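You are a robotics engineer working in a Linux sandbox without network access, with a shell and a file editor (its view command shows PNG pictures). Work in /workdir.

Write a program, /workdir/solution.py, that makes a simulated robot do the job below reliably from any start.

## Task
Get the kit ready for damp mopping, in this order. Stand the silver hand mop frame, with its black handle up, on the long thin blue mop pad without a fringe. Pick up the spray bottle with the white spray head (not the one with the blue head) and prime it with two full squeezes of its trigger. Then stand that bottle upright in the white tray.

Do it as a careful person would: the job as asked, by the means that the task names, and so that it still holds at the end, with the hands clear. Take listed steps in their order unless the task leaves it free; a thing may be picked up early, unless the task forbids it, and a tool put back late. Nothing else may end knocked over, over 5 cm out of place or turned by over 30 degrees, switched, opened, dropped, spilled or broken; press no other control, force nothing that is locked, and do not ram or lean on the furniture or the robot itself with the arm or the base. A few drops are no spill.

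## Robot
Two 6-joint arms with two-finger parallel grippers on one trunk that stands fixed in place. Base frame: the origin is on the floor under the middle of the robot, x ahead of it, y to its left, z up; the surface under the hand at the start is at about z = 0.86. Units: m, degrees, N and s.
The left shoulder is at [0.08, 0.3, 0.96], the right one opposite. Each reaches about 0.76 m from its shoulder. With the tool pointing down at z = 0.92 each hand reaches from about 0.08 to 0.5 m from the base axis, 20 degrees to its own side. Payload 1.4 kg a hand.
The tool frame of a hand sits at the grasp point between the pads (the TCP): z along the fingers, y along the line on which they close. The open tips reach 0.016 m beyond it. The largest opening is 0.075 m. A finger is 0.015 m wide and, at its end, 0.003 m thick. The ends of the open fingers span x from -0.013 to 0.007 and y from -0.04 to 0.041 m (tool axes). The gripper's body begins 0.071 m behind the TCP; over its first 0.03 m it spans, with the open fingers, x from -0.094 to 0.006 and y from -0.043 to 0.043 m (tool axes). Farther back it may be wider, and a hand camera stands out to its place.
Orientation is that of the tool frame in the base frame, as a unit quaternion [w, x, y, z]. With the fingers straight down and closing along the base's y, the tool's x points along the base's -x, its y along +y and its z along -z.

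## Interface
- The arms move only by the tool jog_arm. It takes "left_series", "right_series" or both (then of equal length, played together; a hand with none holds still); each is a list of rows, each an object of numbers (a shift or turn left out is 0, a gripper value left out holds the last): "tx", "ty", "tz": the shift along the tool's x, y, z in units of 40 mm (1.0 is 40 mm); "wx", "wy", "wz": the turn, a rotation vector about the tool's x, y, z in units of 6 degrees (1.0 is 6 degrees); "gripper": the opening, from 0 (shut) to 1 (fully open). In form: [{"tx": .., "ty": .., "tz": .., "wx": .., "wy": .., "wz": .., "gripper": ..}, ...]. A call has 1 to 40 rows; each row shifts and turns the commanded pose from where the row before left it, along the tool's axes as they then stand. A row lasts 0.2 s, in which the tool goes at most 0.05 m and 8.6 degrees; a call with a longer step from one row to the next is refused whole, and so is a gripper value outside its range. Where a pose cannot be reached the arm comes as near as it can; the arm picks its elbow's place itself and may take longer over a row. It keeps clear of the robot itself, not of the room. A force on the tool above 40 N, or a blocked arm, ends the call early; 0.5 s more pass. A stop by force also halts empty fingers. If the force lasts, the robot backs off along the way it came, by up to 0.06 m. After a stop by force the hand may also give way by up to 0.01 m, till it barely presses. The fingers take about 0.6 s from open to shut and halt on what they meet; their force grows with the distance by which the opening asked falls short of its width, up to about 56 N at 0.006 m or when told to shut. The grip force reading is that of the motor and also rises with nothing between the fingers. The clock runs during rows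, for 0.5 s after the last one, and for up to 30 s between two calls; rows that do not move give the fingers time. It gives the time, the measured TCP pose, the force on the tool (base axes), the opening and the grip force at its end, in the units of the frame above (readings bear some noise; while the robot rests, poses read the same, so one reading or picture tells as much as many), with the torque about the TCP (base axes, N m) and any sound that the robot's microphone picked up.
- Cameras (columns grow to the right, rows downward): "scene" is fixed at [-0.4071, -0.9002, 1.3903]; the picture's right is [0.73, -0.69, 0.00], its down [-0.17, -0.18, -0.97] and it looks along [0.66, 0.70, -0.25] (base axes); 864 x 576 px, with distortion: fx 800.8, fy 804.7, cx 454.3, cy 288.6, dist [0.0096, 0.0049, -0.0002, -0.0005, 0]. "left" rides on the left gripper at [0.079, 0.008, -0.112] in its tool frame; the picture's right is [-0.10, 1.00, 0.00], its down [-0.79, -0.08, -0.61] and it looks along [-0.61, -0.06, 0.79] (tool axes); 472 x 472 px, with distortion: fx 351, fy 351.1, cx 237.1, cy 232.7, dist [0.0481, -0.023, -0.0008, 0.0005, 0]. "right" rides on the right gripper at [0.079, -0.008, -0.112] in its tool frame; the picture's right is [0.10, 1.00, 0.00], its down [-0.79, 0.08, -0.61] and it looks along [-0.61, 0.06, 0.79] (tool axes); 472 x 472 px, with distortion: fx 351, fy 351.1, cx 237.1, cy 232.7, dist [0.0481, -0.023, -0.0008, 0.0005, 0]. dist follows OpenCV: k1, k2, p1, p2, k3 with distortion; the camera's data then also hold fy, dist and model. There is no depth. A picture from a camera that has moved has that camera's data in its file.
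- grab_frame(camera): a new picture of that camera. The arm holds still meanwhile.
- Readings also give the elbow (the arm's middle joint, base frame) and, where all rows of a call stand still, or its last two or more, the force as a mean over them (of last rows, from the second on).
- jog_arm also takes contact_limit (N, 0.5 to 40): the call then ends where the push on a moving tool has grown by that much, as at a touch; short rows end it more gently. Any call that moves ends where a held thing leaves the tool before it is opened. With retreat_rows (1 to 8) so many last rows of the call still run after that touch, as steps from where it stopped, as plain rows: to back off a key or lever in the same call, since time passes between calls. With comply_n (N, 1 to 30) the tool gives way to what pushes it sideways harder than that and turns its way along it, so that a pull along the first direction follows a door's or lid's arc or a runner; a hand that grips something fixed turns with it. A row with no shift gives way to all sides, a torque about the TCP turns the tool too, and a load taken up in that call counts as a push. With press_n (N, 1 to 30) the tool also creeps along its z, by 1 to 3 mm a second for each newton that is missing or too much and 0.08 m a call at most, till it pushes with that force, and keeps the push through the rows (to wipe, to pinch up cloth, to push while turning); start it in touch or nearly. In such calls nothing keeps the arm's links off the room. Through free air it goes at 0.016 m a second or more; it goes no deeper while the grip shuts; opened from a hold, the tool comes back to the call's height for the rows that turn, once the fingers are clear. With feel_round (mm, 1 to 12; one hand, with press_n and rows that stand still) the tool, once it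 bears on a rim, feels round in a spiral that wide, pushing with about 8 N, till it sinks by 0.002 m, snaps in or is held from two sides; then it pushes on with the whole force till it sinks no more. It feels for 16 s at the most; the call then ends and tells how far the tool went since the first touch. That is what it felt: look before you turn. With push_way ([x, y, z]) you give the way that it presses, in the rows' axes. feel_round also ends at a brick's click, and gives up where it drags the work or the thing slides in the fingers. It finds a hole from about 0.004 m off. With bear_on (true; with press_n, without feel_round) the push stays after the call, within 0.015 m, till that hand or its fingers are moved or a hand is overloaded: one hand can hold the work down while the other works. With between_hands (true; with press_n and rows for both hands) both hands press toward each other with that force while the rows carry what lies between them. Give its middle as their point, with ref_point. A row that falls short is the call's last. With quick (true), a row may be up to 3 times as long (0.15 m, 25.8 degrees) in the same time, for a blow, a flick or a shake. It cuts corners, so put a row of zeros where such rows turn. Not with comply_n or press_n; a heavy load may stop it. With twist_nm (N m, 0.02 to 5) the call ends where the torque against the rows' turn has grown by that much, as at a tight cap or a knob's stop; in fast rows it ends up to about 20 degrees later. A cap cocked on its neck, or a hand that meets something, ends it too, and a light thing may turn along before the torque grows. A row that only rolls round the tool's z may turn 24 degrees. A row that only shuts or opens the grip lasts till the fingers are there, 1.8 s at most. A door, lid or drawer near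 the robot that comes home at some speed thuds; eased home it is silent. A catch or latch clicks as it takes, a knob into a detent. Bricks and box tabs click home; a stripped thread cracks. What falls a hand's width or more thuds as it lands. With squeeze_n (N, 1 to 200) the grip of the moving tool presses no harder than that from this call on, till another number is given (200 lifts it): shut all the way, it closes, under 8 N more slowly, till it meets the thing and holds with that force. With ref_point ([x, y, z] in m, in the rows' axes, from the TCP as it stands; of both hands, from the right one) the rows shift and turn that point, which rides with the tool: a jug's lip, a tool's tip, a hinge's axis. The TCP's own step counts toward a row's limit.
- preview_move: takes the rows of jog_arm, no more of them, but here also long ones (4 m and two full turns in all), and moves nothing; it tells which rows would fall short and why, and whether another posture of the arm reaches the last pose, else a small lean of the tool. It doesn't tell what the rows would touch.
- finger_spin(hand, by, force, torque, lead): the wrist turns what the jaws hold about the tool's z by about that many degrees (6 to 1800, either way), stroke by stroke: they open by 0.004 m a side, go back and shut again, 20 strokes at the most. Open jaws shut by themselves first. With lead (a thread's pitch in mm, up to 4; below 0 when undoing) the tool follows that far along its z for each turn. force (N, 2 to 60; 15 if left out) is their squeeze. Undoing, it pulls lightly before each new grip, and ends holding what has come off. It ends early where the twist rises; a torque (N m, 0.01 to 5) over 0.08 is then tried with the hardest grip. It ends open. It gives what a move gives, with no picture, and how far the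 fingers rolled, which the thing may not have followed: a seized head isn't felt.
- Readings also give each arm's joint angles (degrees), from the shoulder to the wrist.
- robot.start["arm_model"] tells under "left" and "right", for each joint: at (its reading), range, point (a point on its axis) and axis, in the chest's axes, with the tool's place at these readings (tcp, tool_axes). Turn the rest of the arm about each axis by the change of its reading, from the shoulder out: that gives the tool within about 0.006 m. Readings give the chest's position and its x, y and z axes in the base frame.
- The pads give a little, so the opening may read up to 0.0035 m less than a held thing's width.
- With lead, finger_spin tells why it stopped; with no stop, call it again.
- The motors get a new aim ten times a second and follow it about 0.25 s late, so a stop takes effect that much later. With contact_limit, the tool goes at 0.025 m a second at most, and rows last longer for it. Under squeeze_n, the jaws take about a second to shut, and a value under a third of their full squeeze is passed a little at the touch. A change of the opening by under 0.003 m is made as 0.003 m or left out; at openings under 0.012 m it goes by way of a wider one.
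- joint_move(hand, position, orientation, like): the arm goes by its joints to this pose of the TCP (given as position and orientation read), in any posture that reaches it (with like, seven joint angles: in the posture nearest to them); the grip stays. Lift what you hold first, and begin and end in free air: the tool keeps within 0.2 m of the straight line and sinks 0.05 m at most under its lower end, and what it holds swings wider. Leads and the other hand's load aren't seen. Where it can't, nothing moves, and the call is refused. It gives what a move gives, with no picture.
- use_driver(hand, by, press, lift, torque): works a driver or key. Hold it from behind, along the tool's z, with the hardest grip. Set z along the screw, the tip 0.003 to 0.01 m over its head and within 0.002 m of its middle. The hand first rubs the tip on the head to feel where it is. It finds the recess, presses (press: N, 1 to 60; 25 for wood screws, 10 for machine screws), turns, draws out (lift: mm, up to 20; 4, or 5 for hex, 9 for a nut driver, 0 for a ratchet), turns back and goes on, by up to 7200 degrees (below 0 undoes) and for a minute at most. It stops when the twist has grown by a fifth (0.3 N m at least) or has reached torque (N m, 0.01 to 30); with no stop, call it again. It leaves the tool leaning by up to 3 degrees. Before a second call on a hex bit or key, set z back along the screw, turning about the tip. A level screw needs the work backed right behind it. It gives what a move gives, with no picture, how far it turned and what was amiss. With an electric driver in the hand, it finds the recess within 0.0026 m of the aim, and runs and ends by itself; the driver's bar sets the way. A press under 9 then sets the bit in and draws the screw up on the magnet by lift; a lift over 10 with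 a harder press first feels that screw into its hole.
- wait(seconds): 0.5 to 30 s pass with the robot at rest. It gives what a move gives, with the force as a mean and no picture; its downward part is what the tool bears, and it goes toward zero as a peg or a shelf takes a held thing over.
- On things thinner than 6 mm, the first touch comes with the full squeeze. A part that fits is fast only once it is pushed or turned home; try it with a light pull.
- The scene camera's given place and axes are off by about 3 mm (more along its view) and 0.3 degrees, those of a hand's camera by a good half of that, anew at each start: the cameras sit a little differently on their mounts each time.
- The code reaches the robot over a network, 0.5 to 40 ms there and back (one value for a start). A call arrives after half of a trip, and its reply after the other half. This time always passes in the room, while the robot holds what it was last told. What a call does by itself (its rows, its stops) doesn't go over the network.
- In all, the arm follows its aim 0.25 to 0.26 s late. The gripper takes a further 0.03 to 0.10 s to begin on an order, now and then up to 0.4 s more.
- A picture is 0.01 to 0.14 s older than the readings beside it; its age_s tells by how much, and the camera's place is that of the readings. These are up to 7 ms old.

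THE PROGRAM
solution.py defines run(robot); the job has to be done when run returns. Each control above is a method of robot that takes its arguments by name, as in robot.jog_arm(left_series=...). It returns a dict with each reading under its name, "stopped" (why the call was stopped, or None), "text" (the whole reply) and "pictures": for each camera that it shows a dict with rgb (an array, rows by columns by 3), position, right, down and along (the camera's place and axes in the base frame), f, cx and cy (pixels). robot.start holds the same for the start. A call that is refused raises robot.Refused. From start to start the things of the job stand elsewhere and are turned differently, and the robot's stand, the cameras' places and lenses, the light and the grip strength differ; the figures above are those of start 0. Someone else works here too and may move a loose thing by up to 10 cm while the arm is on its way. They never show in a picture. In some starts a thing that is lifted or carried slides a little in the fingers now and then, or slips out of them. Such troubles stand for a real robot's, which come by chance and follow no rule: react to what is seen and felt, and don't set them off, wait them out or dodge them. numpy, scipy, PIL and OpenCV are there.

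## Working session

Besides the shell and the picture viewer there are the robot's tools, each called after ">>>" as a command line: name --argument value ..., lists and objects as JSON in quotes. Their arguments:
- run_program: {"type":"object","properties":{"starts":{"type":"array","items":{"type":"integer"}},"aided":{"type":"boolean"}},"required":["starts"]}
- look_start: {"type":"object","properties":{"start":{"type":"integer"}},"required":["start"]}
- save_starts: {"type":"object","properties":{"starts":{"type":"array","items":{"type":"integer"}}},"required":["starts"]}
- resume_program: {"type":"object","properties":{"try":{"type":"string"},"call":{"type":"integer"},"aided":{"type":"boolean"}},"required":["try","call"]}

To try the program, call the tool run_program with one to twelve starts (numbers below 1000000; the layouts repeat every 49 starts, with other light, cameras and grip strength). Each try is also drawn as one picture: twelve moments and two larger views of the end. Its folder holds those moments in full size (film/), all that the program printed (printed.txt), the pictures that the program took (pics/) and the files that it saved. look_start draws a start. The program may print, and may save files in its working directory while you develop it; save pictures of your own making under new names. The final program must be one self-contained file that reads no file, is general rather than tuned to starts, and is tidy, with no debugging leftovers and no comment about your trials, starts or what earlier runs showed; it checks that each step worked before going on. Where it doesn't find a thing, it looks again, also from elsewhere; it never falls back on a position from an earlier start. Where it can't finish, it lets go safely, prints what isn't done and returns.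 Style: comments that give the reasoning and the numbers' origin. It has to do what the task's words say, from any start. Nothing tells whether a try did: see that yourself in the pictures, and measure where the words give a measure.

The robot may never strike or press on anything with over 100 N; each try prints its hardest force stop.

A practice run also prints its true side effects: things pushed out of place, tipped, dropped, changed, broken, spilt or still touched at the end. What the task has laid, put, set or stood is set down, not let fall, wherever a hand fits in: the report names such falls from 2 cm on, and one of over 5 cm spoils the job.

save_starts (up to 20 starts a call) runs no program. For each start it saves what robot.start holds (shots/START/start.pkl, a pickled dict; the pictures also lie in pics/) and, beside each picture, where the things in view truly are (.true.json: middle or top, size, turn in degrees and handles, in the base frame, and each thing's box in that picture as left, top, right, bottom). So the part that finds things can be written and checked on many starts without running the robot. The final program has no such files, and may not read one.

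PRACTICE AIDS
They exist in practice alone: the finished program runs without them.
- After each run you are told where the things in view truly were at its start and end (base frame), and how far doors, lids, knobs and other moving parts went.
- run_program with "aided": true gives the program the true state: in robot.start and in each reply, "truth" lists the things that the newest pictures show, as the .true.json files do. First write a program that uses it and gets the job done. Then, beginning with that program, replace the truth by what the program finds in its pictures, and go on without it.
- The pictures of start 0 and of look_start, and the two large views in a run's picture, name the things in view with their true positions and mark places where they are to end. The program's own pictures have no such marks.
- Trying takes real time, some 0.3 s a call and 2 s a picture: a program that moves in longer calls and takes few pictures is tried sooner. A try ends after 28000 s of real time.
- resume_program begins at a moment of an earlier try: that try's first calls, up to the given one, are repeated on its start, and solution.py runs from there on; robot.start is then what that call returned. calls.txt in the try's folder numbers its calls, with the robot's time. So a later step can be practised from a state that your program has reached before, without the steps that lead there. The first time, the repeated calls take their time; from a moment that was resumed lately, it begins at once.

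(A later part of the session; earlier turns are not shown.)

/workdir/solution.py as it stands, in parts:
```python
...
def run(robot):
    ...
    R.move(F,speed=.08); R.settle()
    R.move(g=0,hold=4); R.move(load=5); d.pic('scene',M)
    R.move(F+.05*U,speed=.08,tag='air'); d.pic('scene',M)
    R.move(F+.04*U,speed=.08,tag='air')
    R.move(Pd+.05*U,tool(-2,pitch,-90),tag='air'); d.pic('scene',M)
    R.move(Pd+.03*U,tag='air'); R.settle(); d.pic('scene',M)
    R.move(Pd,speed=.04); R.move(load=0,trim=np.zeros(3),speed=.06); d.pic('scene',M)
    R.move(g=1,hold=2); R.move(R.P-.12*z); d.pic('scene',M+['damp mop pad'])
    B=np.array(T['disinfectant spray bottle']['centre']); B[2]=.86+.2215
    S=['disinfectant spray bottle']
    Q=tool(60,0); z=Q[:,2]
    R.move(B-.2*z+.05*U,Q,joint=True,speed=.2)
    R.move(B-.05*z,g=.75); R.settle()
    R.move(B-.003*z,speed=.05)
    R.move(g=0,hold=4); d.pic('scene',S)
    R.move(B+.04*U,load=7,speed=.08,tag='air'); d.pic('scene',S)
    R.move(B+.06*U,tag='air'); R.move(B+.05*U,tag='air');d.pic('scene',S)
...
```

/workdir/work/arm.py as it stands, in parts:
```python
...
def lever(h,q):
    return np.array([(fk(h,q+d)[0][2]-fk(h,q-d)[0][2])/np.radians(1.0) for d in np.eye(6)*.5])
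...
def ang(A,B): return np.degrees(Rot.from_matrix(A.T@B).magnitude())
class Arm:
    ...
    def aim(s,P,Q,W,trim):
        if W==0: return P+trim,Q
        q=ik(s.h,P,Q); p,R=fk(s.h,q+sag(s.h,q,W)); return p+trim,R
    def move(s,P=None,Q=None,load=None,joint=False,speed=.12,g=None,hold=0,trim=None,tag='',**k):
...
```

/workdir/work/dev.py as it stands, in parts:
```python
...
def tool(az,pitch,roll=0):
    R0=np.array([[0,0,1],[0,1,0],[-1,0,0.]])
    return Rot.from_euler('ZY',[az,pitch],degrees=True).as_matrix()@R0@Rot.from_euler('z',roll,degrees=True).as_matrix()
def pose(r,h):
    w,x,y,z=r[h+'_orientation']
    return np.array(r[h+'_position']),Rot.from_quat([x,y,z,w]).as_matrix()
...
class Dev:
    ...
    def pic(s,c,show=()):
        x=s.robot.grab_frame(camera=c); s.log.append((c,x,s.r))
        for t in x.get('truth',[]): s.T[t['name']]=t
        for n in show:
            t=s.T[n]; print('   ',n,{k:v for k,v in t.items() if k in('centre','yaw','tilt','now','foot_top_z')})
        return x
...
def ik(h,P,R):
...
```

```bash
cd /workdir; D=$(ls -d runs/* | tail -1); head -75 $D/printed.txt | tail -70 | grep -v trigger | cut -c1-200 | sed "s/disinfectant spray //; s/'//g; s/foot_top_z//"
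```

```text
l 0.9  [0.496 0.301 0.919] W 0 miss [-1.6 -0.1  0.3] [-0.  -0.1  0. ] lead -0  [-10.7, 0.1, -2.6] 0.0749
l 2.9  [0.496 0.301 1.019] W 0 miss [ 0.3  0.4 -6.3] [0.  0.8 0. ] lead 6  [-4.8, 0.0, -3.8] 0.0749
r 3.8  [ 0.331 -0.532  0.921] W 0 miss [-1.8  0.5 -6.3] [ 0.6  0.7 -0.1] lead 6  [-0.4, 1.6, -2.6] 0.0749
r 5.7  [ 0.331 -0.532  1.021] W 0 miss [ 0.1 -0.1 -6.4] [ 0.4  0.9 -0. ] lead 6  [1.3, -1.6, -1.2] 0.0749
l 8.0  [0.3  0.38 1.1 ] W 0 miss [2.1 0.2 0.9] [ 0.2 -0.4  0.3] lead -1  [2.1, 0.0, 3.1] 0.0749
r 12.3  [ 0.376 -0.26   1.01 ] W 0 miss [-1.7 -0.1 -0.8] [0.2 0.4 0.2] lead 1  [-0.2, -1.5, -1.1] 0.0749
r 14.8  [ 0.44  -0.26   0.933] W 0 miss [-1.1 -0.4  4.8] [-0.1 -0.4 -0.2] lead -5  [-0.3, 0.4, 2.6] 0.0749
r 15.5 settle [ 0.44  -0.26   0.933] W 0 miss [0.2 0.3 0.1] [-0.1 -0.4 -0.2] lead -4  [0.0, -0.3, 2.1] 0.0749
r 17.4  [ 0.44  -0.26   0.933] W 0 miss [ 0.1  0.4 -1.8] [-0.4 -0.   0.2] lead -2  [-3.0, 0.0, 0.9] 0.0216
r 18.4  [ 0.44  -0.26   0.933] W 5 miss [ 1.1 -0.6 -0.8] [-0.6 -0.5  0.2] lead 25  [3.5, 1.9, -2.8] 0.0216
    hand mop frame {centre: [0.441, -0.26, 0.903], yaw: -90.0, tilt: 0, : [0.86, 0.945]}
r 19.9 air [ 0.44  -0.26   0.983] W 5 miss [ 1.  -0.7 -7.1] [-0.7 -0.   0.2] lead 32  [0.7, 0.3, -7.6] 0.0216
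    hand mop frame {centre: [0.44, -0.261, 0.946], yaw: -90.0, tilt: 0, : [0.903, 0.989]}
r 20.7 air [ 0.44  -0.26   0.973] W 5 miss [3.  0.  2.7] [-0.3 -0.8  0.2] lead 23  [3.0, 1.0, -1.2] 0.0216
r 23.3 air [ 0.6   -0.26   0.993] W 5 miss [-0.8  2.5  3.7] [ 0.1 -1.2  0.1] lead 32  [1.5, 0.0, -3.3] 0.0216
    hand mop frame {centre: [0.599, -0.259, 0.967], yaw: -93.0, tilt: 1, : [0.921, 1.012]}
r 24.1 air [ 0.6   -0.26   0.973] W 5 miss [0.2 1.9 9.1] [ 0.1 -1.4 -0.1] lead 26  [0.6, -0.5, -1.1] 0.0216
r 24.8 settle [ 0.6   -0.26   0.973] W 5 miss [0.1 0.8 1.9] [ 0.  -1.5 -0.2] lead 26  [3.5, 2.2, -0.9] 0.0216
r 25.5 settle [ 0.6   -0.26   0.973] W 5 miss [0.  1.  0.3] [ 0.1 -1.4 -0.2] lead 26  [-0.4, 0.9, -1.5] 0.0216
    hand mop frame {centre: [0.6, -0.26, 0.944], yaw: -93.0, tilt: 1, : [0.898, 0.989]}
r 27.3  [ 0.6   -0.26   0.943] W 5 miss [ 1.5 -1.5  1.1] [-0.  -1.5 -0.1] lead 25  [4.0, 1.5, -1.7] 0.0216
r 28.6  [ 0.6   -0.26   0.943] W 0 miss [-2.  -0.1 -2.2] [-0.3 -0.   0.5] lead 2  [-1.6, 0.0, -1.9] 0.0216
    hand mop frame {centre: [0.598, -0.263, 0.912], yaw: -92.0, tilt: 0, : [0.869, 0.955]}
r 30.6  [ 0.6   -0.26   0.943] W 0 miss [-2.9  0.8 -2.5] [-0.3  0.1  0.4] lead 2  [-2.1, -0.9, -0.6] 0.0749
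r 32.7  [ 0.523 -0.26   1.035] W 0 miss [ 2.5  0.8 -4.7] [-0.2  0.2  0.3] lead 5  [2.8, -0.9, 0.0] 0.0749
    hand mop frame {centre: [0.598, -0.262, 0.912], yaw: -92.0, tilt: 0, : [0.87, 0.954]}
    damp mop pad {centre: [0.598, -0.262, 0.865]}
r 37.0  [ 0.45  -0.113  1.131] W 0 miss [ 0.8  1.  -1.2] [-0.5  0.5  0.1] lead 1  [1.6, 0.5, -0.7] 0.0749
r 39.6  [0.525 0.017 1.081] W 0 miss [-2.2 -2.8 -2.6] [-0.5  0.2  0.3] lead 3  [-8.4, -3.6, -0.4] 0.0559
r 40.3 settle [0.525 0.017 1.081] W 0 miss [-1.1  0.   3. ] [-0.2 -0.5  0.4] lead -1  [-4.0, -2.7, -0.2] 0.0559
r 41.0 settle [0.525 0.017 1.081] W 0 miss [0.3 0.3 0.4] [-0.3 -0.3  0.3] lead -1  [-5.2, -3.6, 0.4] 0.0559
r 43.1  [0.549 0.057 1.081] W 0 miss [ 0.8 -3.3  0.4] [-0.2 -0.2 -0.1] lead -1  [-4.5, -3.2, -2.0] 0.0559
r 44.8  [0.549 0.057 1.081] W 0 miss [ 0.1 -1.9 -1.5] [ 0.1  0.6 -0.2] lead 1  [-3.8, -3.0, 0.8] 0.0317
    bottle {centre: [0.549, 0.063, 0.976], yaw: -90.0, tilt: 2, : [0.859, 1.093]}
r 47.8 air [0.55  0.06  1.121] W 7 miss [  3.4  -0.9 -17.3] [-1.   1.9 -0.6] lead 98  [-3.6, -1.6, -8.5] 0.0317
    bottle {centre: [0.551, 0.065, 0.996], yaw: -91.0, tilt: 3, : [0.878, 1.114]}
r 48.7 air [0.55  0.06  1.141] W 7 miss [  4.1   2.4 -16.5] [-0.9  1.7 -0.2] lead 98  [-8.6, -4.7, -12.9] 0.0317
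r 49.4 air [0.55  0.06  1.131] W 7 miss [ 4.1  2.8 -7.4] [-0.7  1.4 -0.2] lead 89  [5.6, 3.4, -2.6] 0.0317
    bottle {centre: [0.552, 0.07, 1.016], yaw: -90.0, tilt: 3, : [0.899, 1.134]}
r 52.7 air [ 0.47  -0.02   1.131] W 7 miss [ -0.7   0.  -47.5] [-5.7  7.1  0.4] lead 124 stopped in row 11 (right hand): the arm was blocked; the commanded pose is now the measured one [-0.2, -0.6, -1
    bottle {centre: [0.463, -0.025, 0.98], yaw: -129.0, tilt: 10, : [0.858, 1.102]}
Traceback (most recent call last):
  File "solution.py", line 31, in run
    R.move(St+.05*U,Q,tag=air); d.pic(scene,S)
    ~~~~~~^^^^^^^^^^^^^^^^^^^^^^
  File "/workdir/work/arm.py", line 23, in move
    s.d.r=r=s.d.robot.jog_arm(**{h+_series:path_rows(poses,g,hold)},**k)
            ~~~~~~~~~~~~~~~~~^^^^^^^^^^^^^^^^^^^^^^^^^^^^^^^^^^^^^^^^^^^^^
Refused: row 1 steps farther than a row can; nothing moved
```

```bash
cd /workdir; sed -n 30,42p runs/008_start25/calls.txt; cat > solution.py <<'E'
import sys; sys.path.insert(0,'/workdir/work')
from arm import *
def run(robot):
    d=Dev(robot); T=d.T; R=Arm(d,'right'); U=np.array([0,0,1.])
    R.P=np.array([.55,.06,1.131]); R.Q=tool(60,0); R.load=7; R.trim=np.array([.002,.002,0]); R.cmd=R.aim(R.P,R.Q,7,R.trim)
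    def show():
        q=ik('right',*pose(d.r,'right')); print('     q',np.round(q),'dq',np.round(ik('right',*R.cmd)-q,1),'lever',np.round(lever('right',q),2))
    def recover(P,Q):
        if d.r['stopped']:
            d.r=robot.wait(seconds=.5)
            R.P,R.Q=R.cmd; R.load=0; R.trim=np.zeros(3)
            R.move(R.P+.0*U,Q,load=7,speed=.2,tag='relift'); R.move(P,Q,speed=.2,tag='back')
    show()
    R.move(hold=15,tag='hold'); show(); recover(R.P,R.Q)
    for P,Q in [([.52,.03,1.131],tool(60,0)),([.48,0,1.131],tool(60,0)),([.48,0,1.131],tool(45,0)),([.48,0,1.131],tool(30,0)),([.48,0,1.131],tool(10,0)),([.48,0,1.131],tool(-15,0))]:
        R.move(P,Q,speed=.15,tag='go'); show(); recover(P,Q)
        R.move(hold=15,tag='hold'); show(); recover(P,Q)
E
```

```text
30 41.0 s jog_arm
31 43.1 s jog_arm
32 44.8 s jog_arm
33 44.9 s grab_frame
34 47.8 s jog_arm
35 47.9 s grab_frame
36 48.7 s jog_arm
37 49.4 s jog_arm
38 49.4 s grab_frame
39 52.7 s jog_arm
40 52.7 s grab_frame
```

>>> resume_program --try "008_start25" --call 38 --aided true

```text
start 25: the program crashed; ended at 57 s after 4 calls; force stops 0; side effects: spray disinfectant/cap is still touched; picture: runs/009_start25/film.png
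truly, at the start (base frame, m): hand mop frame middle [0.44, -0.26, 0.902], turned -90.0 degrees; damp mop pad middle [0.6, -0.26, 0.865], its own corners [[0.539, -0.061, 0.865], [0.526, -0.454, 0.865], [0.661, -0.459, 0.865], [0.674, -0.066, 0.865]], 100% lying open; disinfectant spray bottle middle [0.55, 0.06, 0.975], turned -90.0 degrees; trigger middle [0.55, 0.097, 1.094], turned to -0.0 degrees (shut 0.0, open 20.0); soaking tray middle [0.476, 0.389, 0.895], turned -167.0 degrees; high absorbency mop pad middle [0.75, 0.32, 0.871], its own corners [[0.673, 0.517, 0.871], [0.687, 0.118, 0.871], [0.827, 0.123, 0.871], [0.813, 0.522, 0.871]], 100% lying open; glove drawer middle [0.54, -0.507, 0.719], slid to 0.0 (shut 0.0, open 0.4); spray head middle [0.55, 0.071, 1.011], turned -90.0 degrees
truly, at the end (base frame, m): hand mop frame middle [0.598, -0.262, 0.912], turned -92.0 degrees; damp mop pad middle [0.598, -0.262, 0.865], its own corners [[0.538, -0.062, 0.865], [0.523, -0.456, 0.865], [0.658, -0.461, 0.865], [0.673, -0.068, 0.865]], 100% lying open; disinfectant spray bottle middle [0.546, 0.072, 0.976], turned -90.0 degrees; trigger middle [0.549, 0.111, 1.095], turned to -0.0 degrees (shut 0.0, open 20.0); soaking tray middle [0.476, 0.389, 0.895], turned -167.0 degrees; spray head middle [0.547, 0.084, 1.012], turned -90.0 degrees; high absorbency mop pad middle [0.75, 0.32, 0.871], its own corners [[0.673, 0.517, 0.871], [0.687, 0.118, 0.871], [0.827, 0.123, 0.871], [0.813, 0.522, 0.871]], 100% lying open
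truly, parts that move: trigger turns from 0 (shut) to 20 (open) degrees: -0 at the start, -0 to -0 on the way, -0 at the end; glove drawer slides from 0 (shut) to 400 (open) mm: 0 at the start, 0 to 0 on the way, 0 at the end
     q [ 28.  27.  81. -17.  32.   0.] dq [ -0.   -3.7  -1.4 -10.4   0.2  -0.1] lever [-0.   -0.59 -0.47 -0.21  0.    0.  ]
r 53.7 hold [0.55  0.06  1.131] W 7 miss [ -0.4  -0.3 -45.6] [-4.6  7.9 -0.3] lead 127 stopped in row 16 (right hand): the arm was blocked; the commanded pose is now the measured one [-0.2, -0.3, -2.9] 0.0317 stopped in row 16 (right hand): the arm was blocked; the commanded pose is now the measured one
     q [ 28.  28.  82. -11.  32.  -0.] dq [0. 0. 0. 0. 0. 0.] lever [ 0.   -0.58 -0.46 -0.21  0.01  0.  ]
r 56.5 relift [0.55  0.06  1.085] W 7 miss [ 2.5  1.4 -5.1] [0.1 1.4 0.1] lead 86 stopped in row 4 (right hand): the arm was blocked; the commanded pose is now the measured one [-0.5, -1.2, -0.4] 0.0312 stopped in row 4 (right hand): the arm was blocked; the commanded pose is now the measured one
Traceback (most recent call last):
  File "solution.py", line 14, in run
    R.move(hold=15,tag='hold'); show(); recover(R.P,R.Q)
                                        ~~~~~~~^^^^^^^^^
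  File "solution.py", line 12, in recover
    R.move(R.P+.0*U,Q,load=7,speed=.2,tag='relift'); R.move(P,Q,speed=.2,tag='back')
                                                     ~~~~~~^^^^^^^^^^^^^^^^^^^^^^^^^
  File "/workdir/work/arm.py", line 23, in move
    s.d.r=r=s.d.robot.jog_arm(**{h+'_series':path_rows(poses,g,hold)},**k)
            ~~~~~~~~~~~~~~~~~^^^^^^^^^^^^^^^^^^^^^^^^^^^^^^^^^^^^^^^^^^^^^
Refused: row 1 steps farther than a row can; nothing moved
```

```bash
cd /workdir; D=$(ls -d runs/* | tail -1); cat $D/printed.txt | cut -c1-170 | head -40
```

```text
     q [ 28.  27.  81. -17.  32.   0.] dq [ -0.   -3.7  -1.4 -10.4   0.2  -0.1] lever [-0.   -0.59 -0.47 -0.21  0.    0.  ]
r 53.7 hold [0.55  0.06  1.131] W 7 miss [ -0.4  -0.3 -45.6] [-4.6  7.9 -0.3] lead 127 stopped in row 16 (right hand): the arm was blocked; the commanded pose is now the 
     q [ 28.  28.  82. -11.  32.  -0.] dq [0. 0. 0. 0. 0. 0.] lever [ 0.   -0.58 -0.46 -0.21  0.01  0.  ]
r 56.5 relift [0.55  0.06  1.085] W 7 miss [ 2.5  1.4 -5.1] [0.1 1.4 0.1] lead 86 stopped in row 4 (right hand): the arm was blocked; the commanded pose is now the measur
Traceback (most recent call last):
  File "solution.py", line 14, in run
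    R.move(hold=15,tag='hold'); show(); recover(R.P,R.Q)
                                        ~~~~~~~^^^^^^^^^
  File "solution.py", line 12, in recover
    R.move(R.P+.0*U,Q,load=7,speed=.2,tag='relift'); R.move(P,Q,speed=.2,tag='back')
                                                     ~~~~~~^^^^^^^^^^^^^^^^^^^^^^^^^
  File "/workdir/work/arm.py", line 23, in move
    s.d.r=r=s.d.robot.jog_arm(**{h+'_series':path_rows(poses,g,hold)},**k)
            ~~~~~~~~~~~~~~~~~^^^^^^^^^^^^^^^^^^^^^^^^^^^^^^^^^^^^^^^^^^^^^
Refused: row 1 steps farther than a row can; nothing moved
```

```bash
cd /workdir; cat > solution.py <<'E'
import sys; sys.path.insert(0,'/workdir/work')
from arm import *
def run(robot):
    d=Dev(robot); T=d.T; R=Arm(d,'right'); U=np.array([0,0,1.])
    def reset():
        d.r=robot.wait(seconds=.5); R.P,R.Q=R.cmd; R.load=0; R.trim=np.zeros(3)
    def show():
        p,Q=pose(d.r,'right'); print('     lead %.1f angle %.1f'%(np.linalg.norm(R.cmd[0]-p)*1000,ang(Q,R.cmd[1])),'dq',np.round(ik('right',*R.cmd)-ik('right',p,Q),1))
    for W in np.arange(3,8,.4):
        R.move(load=W,hold=6); show()
        if d.r['stopped']: break
    reset()
    P=R.P.copy()
    for z in np.arange(.04,.14,.005):
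        R.move(P+z*U,hold=6); show()
        if d.r['stopped']: break
E
```

```text
(no output)
```

>>> resume_program --try "008_start25" --call 32 --aided true

```text
start 25: the program ran to its end; ended at 110 s after 34 calls; force stops 0; side effects: spray disinfectant/cap is still touched; picture: runs/010_start25/film.png
truly, at the start (base frame, m): hand mop frame middle [0.44, -0.26, 0.902], turned -90.0 degrees; damp mop pad middle [0.6, -0.26, 0.865], its own corners [[0.539, -0.061, 0.865], [0.526, -0.454, 0.865], [0.661, -0.459, 0.865], [0.674, -0.066, 0.865]], 100% lying open; disinfectant spray bottle middle [0.55, 0.06, 0.975], turned -90.0 degrees; trigger middle [0.55, 0.097, 1.094], turned to -0.0 degrees (shut 0.0, open 20.0); soaking tray middle [0.476, 0.389, 0.895], turned -167.0 degrees; high absorbency mop pad middle [0.75, 0.32, 0.871], its own corners [[0.673, 0.517, 0.871], [0.687, 0.118, 0.871], [0.827, 0.123, 0.871], [0.813, 0.522, 0.871]], 100% lying open; glove drawer middle [0.54, -0.507, 0.719], slid to 0.0 (shut 0.0, open 0.4); spray head middle [0.55, 0.071, 1.011], turned -90.0 degrees
truly, at the end (base frame, m): hand mop frame middle [0.598, -0.262, 0.912], turned -92.0 degrees; damp mop pad middle [0.598, -0.262, 0.865], its own corners [[0.538, -0.062, 0.865], [0.523, -0.456, 0.865], [0.658, -0.461, 0.865], [0.673, -0.068, 0.865]], 100% lying open; disinfectant spray bottle middle [0.555, 0.075, 1.111], turned -89.0 degrees; trigger middle [0.553, 0.116, 1.229], turned to -0.0 degrees (shut 0.0, open 20.0); soaking tray middle [0.476, 0.389, 0.895], turned -167.0 degrees; spray head middle [0.555, 0.087, 1.147], turned -89.0 degrees
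truly, parts that move: trigger turns from 0 (shut) to 20 (open) degrees: -0 at the start, -0 to -0 on the way, -0 at the end; glove drawer slides from 0 (shut) to 400 (open) mm: 0 at the start, 0 to 0 on the way, 0 at the end
.4] lead 98  [-1.6, -1.6, -11.2] 0.0317
     lead 99.1 angle 15.7 dq [-0.4 -4.2 -2.6 -9.2 -0.   0.5]
r 84.7  [0.546 0.054 1.24 ] W 0 miss [  9.7   9.4 -95.7] [-7.5 13.3  0.6] lead 96  [-3.2, -1.9, -10.2] 0.0317
     lead 96.7 angle 15.3 dq [-0.3 -4.1 -2.3 -9.1 -0.3  0.5]
r 86.6  [0.546 0.054 1.245] W 0 miss [  9.5   9.3 -97.3] [-7.7 13.6  0.6] lead 97  [-2.6, -2.2, -10.2] 0.0317
     lead 98.2 angle 15.7 dq [-0.3 -4.  -2.6 -9.3 -0.3  0.5]
r 88.5  [0.546 0.054 1.25 ] W 0 miss [  9.8   8.9 -97.8] [-7.7 13.6  0.6] lead 98  [-1.6, -1.7, -9.9] 0.0317
     lead 98.7 angle 15.7 dq [-0.3 -3.9 -2.9 -9.1 -0.4  0.5]
r 90.5  [0.546 0.054 1.255] W 0 miss [ 10.    9.1 -95.5] [-7.4 13.3  0.5] lead 96  [-2.3, -1.4, -10.1] 0.0317
     lead 96.5 angle 15.3 dq [-0.3 -3.7 -3.1 -8.7 -0.2  0.4]
r 92.4  [0.546 0.054 1.26 ] W 0 miss [ 10.    9.  -93.4] [-7.4 13.1  0.5] lead 93  [-3.0, -1.6, -11.8] 0.0317
     lead 94.4 angle 15.1 dq [-0.3 -3.5 -2.9 -8.9 -0.3  0.5]
r 94.3  [0.546 0.054 1.265] W 0 miss [  9.7   8.9 -91.3] [-7.4 13.1  0.4] lead 91  [-4.2, -2.1, -10.8] 0.0317
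     lead 92.3 angle 15.0 dq [-0.3 -3.2 -2.9 -9.1 -0.1  0.5]
r 96.2  [0.546 0.054 1.27 ] W 0 miss [  9.1   9.1 -89.6] [-7.4 12.9  0.3] lead 90  [-5.1, -3.2, -10.3] 0.0315
     lead 90.5 angle 14.8 dq [-0.4 -3.  -3.  -9.2 -0.   0.7]
r 98.2  [0.546 0.054 1.275] W 0 miss [  9.    9.2 -86.4] [-7.2 12.8  0.6] lead 86  [-6.4, -3.5, -11.0] 0.0315
     lead 87.4 angle 14.7 dq [-0.3 -3.  -2.5 -9.4 -0.3  0.5]
r 100.1  [0.546 0.054 1.28 ] W 0 miss [  8.6   9.2 -86.7] [-7.2 12.7  0.5] lead 87  [-6.3, -4.5, -10.7] 0.0315
     lead 87.6 angle 14.6 dq [-0.4 -2.6 -3.1 -9.1 -0.1  0.6]
r 102.0  [0.546 0.054 1.285] W 0 miss [  8.8   9.3 -85.7] [-7.1 12.6  0.6] lead 86  [-6.2, -3.5, -11.7] 0.0315
     lead 86.7 angle 14.5 dq [-0.4 -2.6 -3.1 -9.1 -0.3  0.5]
r 103.9  [0.546 0.054 1.29 ] W 0 miss [  9.3   9.7 -85.6] [-7.2 12.5  0.6] lead 86  [-6.6, -4.9, -11.7] 0.0315
     lead 86.7 angle 14.4 dq [-0.4 -2.6 -3.1 -9.  -0.3  0.6]
r 105.8  [0.546 0.054 1.295] W 0 miss [  9.6  10.9 -86.5] [-7.1 12.6  0.6] lead 87  [-6.8, -4.3, -11.5] 0.0315
     lead 87.7 angle 14.5 dq [-0.5 -2.6 -3.2 -8.9 -0.2  0.5]
r 107.8  [0.546 0.054 1.3  ] W 0 miss [ 10.5  11.2 -86.7] [-7.1 12.6  0.5] lead 87  [-7.4, -3.2, -12.2] 0.0315
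     lead 88.1 angle 14.4 dq [-0.5 -2.7 -3.4 -8.7 -0.1  0.5]
r 109.7  [0.546 0.054 1.305] W 0 miss [  9.9  10.9 -86.1] [-7.1 12.6  0.6] lead 86  [-5.4, -3.5, -11.6] 0.0315
     lead 87.4 angle 14.5 dq [-0.5 -2.4 -3.6 -8.8 -0.2  0.5]
```

```bash
cd /workdir; D=$(ls -d runs/* | tail -1); cat $D/printed.txt | cut -c1-150 | sed 's/\[0.5.*miss//' | paste - - | head -40
```

```text
r 47.0   [0.  0.2 1.5] [ 0.  -0.2  0.1] lead 33  [-3.5, -3.6, -2.5] 0.0317	     lead 32.8 angle 5.7 dq [-0.  -1.2 -0.8 -3.8 -0.1  0.1]
r 48.9   [0.4 0.7 1.7] [-0.1 -0.2  0.2] lead 37  [-3.5, -2.7, -3.6] 0.0317	     lead 37.2 angle 6.6 dq [-0.  -1.5 -0.6 -4.6 -0.2  0.2]
r 50.8   [0.7 0.8 2.1] [-0.1 -0.2  0.2] lead 41  [-5.2, -3.4, -4.7] 0.0317	     lead 41.4 angle 7.4 dq [-0.  -1.7 -0.5 -5.2 -0.2  0.2]
r 52.7   [0.7 0.8 2.3] [-0.1 -0.2  0.2] lead 46  [-3.2, -2.7, -4.0] 0.0317	     lead 45.8 angle 8.2 dq [-0.  -1.9 -0.6 -5.8 -0.2  0.2]
r 54.7   [0.8 0.8 2.5] [-0.1 -0.2  0.2] lead 50  [-1.4, -0.5, -2.8] 0.0317	     lead 50.2 angle 9.0 dq [-0.  -2.  -0.7 -6.3 -0.2  0.2]
r 56.6   [0.9 0.5 2.5] [-0.1 -0.2  0.1] lead 55  [-2.0, -1.6, -4.2] 0.0317	     lead 54.8 angle 9.7 dq [ 0.  -2.2 -1.  -6.6 -0.2  0.2]
r 58.5   [1.  0.7 2.6] [-0.  -0.3  0.2] lead 59  [-4.6, -3.5, -5.3] 0.0317	     lead 59.3 angle 10.4 dq [ 0.  -2.4 -1.1 -7.  -0.2  0.2]
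r 60.4   [1.  0.7 2.8] [-0.1 -0.3  0.1] lead 64  [-4.3, -2.7, -5.0] 0.0317	     lead 63.7 angle 11.2 dq [-0.  -2.5 -1.1 -7.8 -0.   0.3]
r 62.3   [0.9 1.  2.9] [-0.1 -0.3  0.1] lead 68  [-4.1, -2.7, -5.0] 0.0317	     lead 68.3 angle 11.9 dq [-0.  -2.7 -1.3 -8.1 -0.1  0.3]
r 64.3   [1.  1.  2.9] [-0.  -0.4  0.1] lead 73  [-1.2, -0.8, -4.8] 0.0317	     lead 72.9 angle 12.6 dq [-0.1 -2.9 -1.5 -8.5 -0.   0.3]
r 66.2   [1.  1.1 3.1] [-0.  -0.4  0.1] lead 77  [-1.0, -1.8, -5.4] 0.0317	     lead 77.3 angle 13.4 dq [-0.1 -3.  -1.5 -9.   0.   0.3]
r 68.1   [-0.2  2.7  3.6] [-0.  -0.5  0.3] lead 81  [-1.9, -2.5, -6.6] 0.0317	     lead 81.5 angle 14.1 dq [-0.3 -3.2 -1.7 -9.5  0.   0.3]
r 70.0   [-0.2  2.4  3.8] [-0.  -0.6  0.4] lead 86  [-2.1, -1.3, -6.0] 0.0317	     lead 85.9 angle 14.8 dq [-0.2 -3.3 -1.8 -9.9 -0.1  0.4]
r 73.2   [   6.9    7.3 -100.3] [-7.6 13.8  0.4] lead 100  [-1.1, -0.7, -8.7] 0.0317	     lead 100.8 angle 15.7 dq [-0.3 -4.2 -3.  -8.7 -0.2  0.3]
r 75.1   [   7.4    7.7 -101.5] [-7.7 13.9  0.5] lead 102  [-1.3, -2.0, -9.8] 0.0317	     lead 102.1 angle 15.9 dq [-0.3 -4.3 -3.  -8.9 -0.2  0.4]
r 77.0   [   7.8    8.  -101.8] [-7.8 13.8  0.4] lead 102  [-0.6, -1.2, -11.4] 0.0317	     lead 102.4 angle 15.8 dq [-0.3 -4.2 -3.2 -8.7 -0.1  0.5]
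r 78.9   [  8.8   8.5 -98.4] [-7.7 13.6  0.6] lead 98  [-2.2, -1.3, -10.2] 0.0317	     lead 99.2 angle 15.7 dq [-0.3 -4.3 -2.4 -9.2 -0.4  0.5]
r 80.8   [  9.1   8.7 -97.7] [-7.7 13.6  0.4] lead 98  [-0.7, -0.8, -10.0] 0.0317	     lead 98.5 angle 15.7 dq [-0.3 -4.2 -2.4 -9.3 -0.1  0.5]
r 82.8   [  9.4   9.1 -98.2] [-7.7 13.6  0.4] lead 98  [-1.6, -1.6, -11.2] 0.0317	     lead 99.1 angle 15.7 dq [-0.4 -4.2 -2.6 -9.2 -0.   0.5]
r 84.7   [  9.7   9.4 -95.7] [-7.5 13.3  0.6] lead 96  [-3.2, -1.9, -10.2] 0.0317	     lead 96.7 angle 15.3 dq [-0.3 -4.1 -2.3 -9.1 -0.3  0.5]
r 86.6   [  9.5   9.3 -97.3] [-7.7 13.6  0.6] lead 97  [-2.6, -2.2, -10.2] 0.0317	     lead 98.2 angle 15.7 dq [-0.3 -4.  -2.6 -9.3 -0.3  0.5]
r 88.5   [  9.8   8.9 -97.8] [-7.7 13.6  0.6] lead 98  [-1.6, -1.7, -9.9] 0.0317	     lead 98.7 angle 15.7 dq [-0.3 -3.9 -2.9 -9.1 -0.4  0.5]
r 90.5   [ 10.    9.1 -95.5] [-7.4 13.3  0.5] lead 96  [-2.3, -1.4, -10.1] 0.0317	     lead 96.5 angle 15.3 dq [-0.3 -3.7 -3.1 -8.7 -0.2  0.4]
r 92.4   [ 10.    9.  -93.4] [-7.4 13.1  0.5] lead 93  [-3.0, -1.6, -11.8] 0.0317	     lead 94.4 angle 15.1 dq [-0.3 -3.5 -2.9 -8.9 -0.3  0.5]
r 94.3   [  9.7   8.9 -91.3] [-7.4 13.1  0.4] lead 91  [-4.2, -2.1, -10.8] 0.0317	     lead 92.3 angle 15.0 dq [-0.3 -3.2 -2.9 -9.1 -0.1  0.5]
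r 96.2   [  9.1   9.1 -89.6] [-7.4 12.9  0.3] lead 90  [-5.1, -3.2, -10.3] 0.0315	     lead 90.5 angle 14.8 dq [-0.4 -3.  -3.  -9.2 -0.   0.7]
r 98.2   [  9.    9.2 -86.4] [-7.2 12.8  0.6] lead 86  [-6.4, -3.5, -11.0] 0.0315	     lead 87.4 angle 14.7 dq [-0.3 -3.  -2.5 -9.4 -0.3  0.5]
r 100.1   [  8.6   9.2 -86.7] [-7.2 12.7  0.5] lead 87  [-6.3, -4.5, -10.7] 0.0315	     lead 87.6 angle 14.6 dq [-0.4 -2.6 -3.1 -9.1 -0.1  0.6]
r 102.0   [  8.8   9.3 -85.7] [-7.1 12.6  0.6] lead 86  [-6.2, -3.5, -11.7] 0.0315	     lead 86.7 angle 14.5 dq [-0.4 -2.6 -3.1 -9.1 -0.3  0.5]
r 103.9   [  9.3   9.7 -85.6] [-7.2 12.5  0.6] lead 86  [-6.6, -4.9, -11.7] 0.0315	     lead 86.7 angle 14.4 dq [-0.4 -2.6 -3.1 -9.  -0.3  0.6]
r 105.8   [  9.6  10.9 -86.5] [-7.1 12.6  0.6] lead 87  [-6.8, -4.3, -11.5] 0.0315	     lead 87.7 angle 14.5 dq [-0.5 -2.6 -3.2 -8.9 -0.2  0.5]
r 107.8   [ 10.5  11.2 -86.7] [-7.1 12.6  0.5] lead 87  [-7.4, -3.2, -12.2] 0.0315	     lead 88.1 angle 14.4 dq [-0.5 -2.7 -3.4 -8.7 -0.1  0.5]
r 109.7   [  9.9  10.9 -86.1] [-7.1 12.6  0.6] lead 86  [-5.4, -3.5, -11.6] 0.0315	     lead 87.4 angle 14.5 dq [-0.5 -2.4 -3.6 -8.8 -0.2  0.5]
```

```bash
cd /workdir; ls; ls work runs; cat work/dev.py; cat work/arm.py; cat solution.py
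```

```text
pics
runs
shots
solution.py
start0
work
runs:
004_start0
005_start25
006_start25
007_start25
008_start25
009_start25
010_start25

work:
__pycache__
arm.py
cam.py
dev.py
kin.py
m1.png
m2.png
mont.py
import numpy as np, pickle, os
from scipy.spatial.transform import Rotation as Rot
np.set_printoptions(precision=3,suppress=True,linewidth=170)
def tool(az,pitch,roll=0):
    R0=np.array([[0,0,1],[0,1,0],[-1,0,0.]])
    return Rot.from_euler('ZY',[az,pitch],degrees=True).as_matrix()@R0@Rot.from_euler('z',roll,degrees=True).as_matrix()
def pose(r,h):
    w,x,y,z=r[h+'_orientation']
    return np.array(r[h+'_position']),Rot.from_quat([x,y,z,w]).as_matrix()
def rows(p,R,P,Q,step=0.03,turn=6,g=None,hold=0):
    rv=Rot.from_matrix(R.T@Q).as_rotvec()
    n=max(1,int(np.ceil(max(np.linalg.norm(P-p)/step,np.degrees(np.linalg.norm(rv))/turn))))
    out=[]
    for k in range(n):
        Rk=R@Rot.from_rotvec(rv*k/n).as_matrix()
        t=Rk.T@(P-p)/n/0.04; w=np.degrees(rv)/n/6
        d=dict(zip(['tx','ty','tz','wx','wy','wz'],map(float,[*t,*w])))
        if g is not None: d['gripper']=g
        out.append(d)
    return out+[{'tx':0.0}]*hold
class Dev:
    def __init__(s,robot):
        s.robot=robot; s.r=robot.start; s.cmd={h:pose(s.r,h) for h in ('left','right')}; s.log=[]
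        s.T={t['name']:t for t in s.r.get('truth',[])}
    def go(s,h,P,Q=None,step=.03,turn=6,g=None,hold=0,meas=False,**k):
        P=np.array(P,float); Q=s.cmd[h][1] if Q is None else Q
        s.r=r=s.robot.jog_arm(**{h+'_series':rows(*(pose(s.r,h) if meas else s.cmd[h]),P,Q,step,turn,g,hold)},**k)
        s.cmd[h]=(P,Q)
        p,R=pose(r,h)
        extra=[l for l in r['text'].split('\n') if not (l.startswith(('left_','right_','chest','t:')) or 'joints allow' in l)]
        print(h[0],'t',r['t'],P,'err',np.round((p-P)*1000,1),np.round(np.degrees(Rot.from_matrix(R@Q.T).as_rotvec()),1),r['stopped'] or '',r[h+'_wrist_force'],'gap',r[h+'_finger_gap'],r[h+'_grip_force'],*extra)
        return r
    def grip(s,h,g,n=4,**k):
        return s.go(h,s.cmd[h][0],g=g,hold=n,**k)
    def pic(s,c,show=()):
        x=s.robot.grab_frame(camera=c); s.log.append((c,x,s.r))
        for t in x.get('truth',[]): s.T[t['name']]=t
        for n in show:
            t=s.T[n]; print('   ',n,{k:v for k,v in t.items() if k in('centre','yaw','tilt','now','foot_top_z')})
        return x
    def save(s): pickle.dump(s.log,open('log.pkl','wb'))

SIDE={'left':1,'right':-1}
LO=np.array([-140,-88,2,-88,-88,-118.]); HI=np.array([140,118,175,88,88,118.])
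def Rz(a): return Rot.from_euler('z',a,degrees=True).as_matrix()
def Ry(a): return Rot.from_euler('y',a,degrees=True).as_matrix()
R0=np.array([[0,0,1],[0,1,0],[-1,0,0.]])
def fk(h,q):
    az,sh,el,wp,wy,ro=q
    a,b,c=np.radians([sh,sh+el-13.77,sh+el+wp])
    r=.02+.264*np.sin(a)+.2522*np.sin(b)+.074*np.sin(c); z=.96+.264*np.cos(a)+.2522*np.cos(b)+.074*np.cos(c)
    R=Rz(az)@Ry(sh+el+wp-90)@Rz(wy)@R0@Rz(ro)
    return np.array([.06,.3*SIDE[h],0])+Rz(az)@[r,0,z]+R@[.0445,0,.166],R
def ik(h,P,R):
    W=np.asarray(P)-R@[.0445,0,.166]-[.06,.3*SIDE[h],.96]
    az=np.degrees(np.arctan2(W[1],W[0]))
    pitch,wy,ro=Rot.from_matrix(Rz(-az)@R@R0.T).as_euler('YZX',degrees=True)
    r=np.hypot(W[0],W[1])-.02-.074*np.cos(np.radians(pitch)); z=W[2]+.074*np.sin(np.radians(pitch))
    c=(r*r+z*z-.264**2-.2522**2)/(2*.264*.2522)
    if abs(c)>1: return np.full(6,np.nan)
    bend=np.arccos(c); sh=np.degrees(np.arctan2(r,z)-np.arctan2(.2522*np.sin(bend),.264+.2522*np.cos(bend)))
    el=np.degrees(bend)+13.77
    return np.array([az,sh,el,pitch+90-sh-el,wy,ro])
def margin(h,P,R):
    q=ik(h,P,R)
    return -99 if np.isnan(q[0]) else min(np.min(q-LO),np.min(HI-q),(q[2]-13.77)/3)
def path_rows(poses,g=None,hold=0):
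    out=[]
    for (p,R),(P,Q) in zip(poses,poses[1:]):
        d=dict(zip(['tx','ty','tz','wx','wy','wz'],map(float,[*(R.T@(P-p)/.04),*(np.degrees(Rot.from_matrix(R.T@Q).as_rotvec())/6)])))
        if g is not None: d['gripper']=g
        out.append(d)
    return out+[{'tx':0.0}]*hold
def travel(s,h,P,Q,step=.035,turn=7):
    q0=ik(h,*s.cmd[h]); q1=ik(h,P,Q)
    assert margin(h,P,Q)>0,(h,P,q1)
    for n in range(1,41):
        poses=[fk(h,q0+(q1-q0)*k/n) for k in range(n+1)]
        if all(np.linalg.norm(b[0]-a[0])<step and np.degrees(Rot.from_matrix(a[1].T@b[1]).magnitude())<turn for a,b in zip(poses,poses[1:])): break
    s.r=r=s.robot.jog_arm(**{h+'_series':path_rows(poses)}); P=np.array(P,float); s.cmd[h]=(P,Q)
    p,R=pose(r,h)
    extra=[l for l in r['text'].split('\n') if not (l.startswith(('left_','right_','chest','t:')) or 'joints allow' in l)]
    print(h[0],'T',r['t'],P,'err',np.round((p-P)*1000,1),np.round(np.degrees(Rot.from_matrix(R@Q.T).as_rotvec()),1),r['stopped'] or '',r[h+'_wrist_force'],*extra)
Dev.travel=travel
def settle(s,h,P,Q=None,n=3,tol=.0015):
    P=np.array(P,float)
    for i in range(n):
        p,R=pose(s.r,h); e=P-p
        if np.linalg.norm(e)<tol: break
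        s.go(h,s.cmd[h][0]+.8*e)
Dev.settle=settle
from dev import *
K=np.array([80,80,80,10,10,10.])
def lever(h,q):
    return np.array([(fk(h,q+d)[0][2]-fk(h,q-d)[0][2])/np.radians(1.0) for d in np.eye(6)*.5])
def sag(h,q,W): return np.degrees(W*lever(h,q)/K)
def ang(A,B): return np.degrees(Rot.from_matrix(A.T@B).magnitude())
class Arm:
    def __init__(s,d,h):
        s.d=d; s.h=h; s.cmd=pose(d.r,h); s.P,s.Q=s.cmd; s.load=0; s.trim=np.zeros(3); s.data=[]
    def aim(s,P,Q,W,trim):
        if W==0: return P+trim,Q
        q=ik(s.h,P,Q); p,R=fk(s.h,q+sag(s.h,q,W)); return p+trim,R
    def move(s,P=None,Q=None,load=None,joint=False,speed=.12,g=None,hold=0,trim=None,tag='',**k):
        h=s.h; P=s.P if P is None else np.array(P,float); Q=s.Q if Q is None else Q; W=s.load if load is None else load
        trim=(np.zeros(3) if joint else s.trim) if trim is None else trim
        q0,q1=ik(h,s.P,s.Q),ik(h,P,Q); rv=Rot.from_matrix(s.Q.T@Q).as_rotvec()
        def at(u):
            p,R=fk(h,q0+(q1-q0)*u) if joint else (s.P+(P-s.P)*u,s.Q@Rot.from_rotvec(rv*u).as_matrix())
            return s.aim(p,R,s.load+(W-s.load)*u,s.trim+(trim-s.trim)*u)
        for n in range(1,39):
            u=np.arange(1,n+1)/n; poses=[s.cmd]+[at(v) for v in u*u*(3-2*u)]
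            if all(np.linalg.norm(b[0]-a[0])<speed*.2 and ang(a[1],b[1])<min(8,speed*50) for a,b in zip(poses,poses[1:])): break
        s.d.r=r=s.d.robot.jog_arm(**{h+'_series':path_rows(poses,g,hold)},**k)
        s.cmd=poses[-1]; s.P,s.Q,s.load,s.trim=P,Q,W,trim
        p,R=pose(r,h); lead=s.cmd[0]-p
        if r['stopped']: s.cmd=(p,R)
        extra=[l for l in r['text'].split('\n') if not (l.startswith(('left_','right_','chest','t:','stops')) or 'joints allow' in l)]
        print(h[0],r['t'],tag,P,'W',W,'miss',np.round((p-P)*1000,1),np.round(np.degrees(Rot.from_matrix(R@Q.T).as_rotvec()),1),'lead %.0f'%(lead[2]*1000),r['stopped'] or '',r[h+'_wrist_force'],r[h+'_finger_gap'],*extra)
        s.data.append((tag,W,ik(h,p,R),ik(h,*s.cmd),r))
    def settle(s,n=2,tol=.002):
        for i in range(n):
            e=s.P-pose(s.d.r,s.h)[0]
            if np.linalg.norm(e)<tol: break
            s.move(trim=s.trim+.8*e,tag='settle')
import sys; sys.path.insert(0,'/workdir/work')
from arm import *
def run(robot):
    d=Dev(robot); T=d.T; R=Arm(d,'right'); U=np.array([0,0,1.])
    def reset():
        d.r=robot.wait(seconds=.5); R.P,R.Q=R.cmd; R.load=0; R.trim=np.zeros(3)
    def show():
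        p,Q=pose(d.r,'right'); print('     lead %.1f angle %.1f'%(np.linalg.norm(R.cmd[0]-p)*1000,ang(Q,R.cmd[1])),'dq',np.round(ik('right',*R.cmd)-ik('right',p,Q),1))
    for W in np.arange(3,8,.4):
        R.move(load=W,hold=6); show()
        if d.r['stopped']: break
    reset()
    P=R.P.copy()
    for z in np.arange(.04,.14,.005):
        R.move(P+z*U,hold=6); show()
        if d.r['stopped']: break
```

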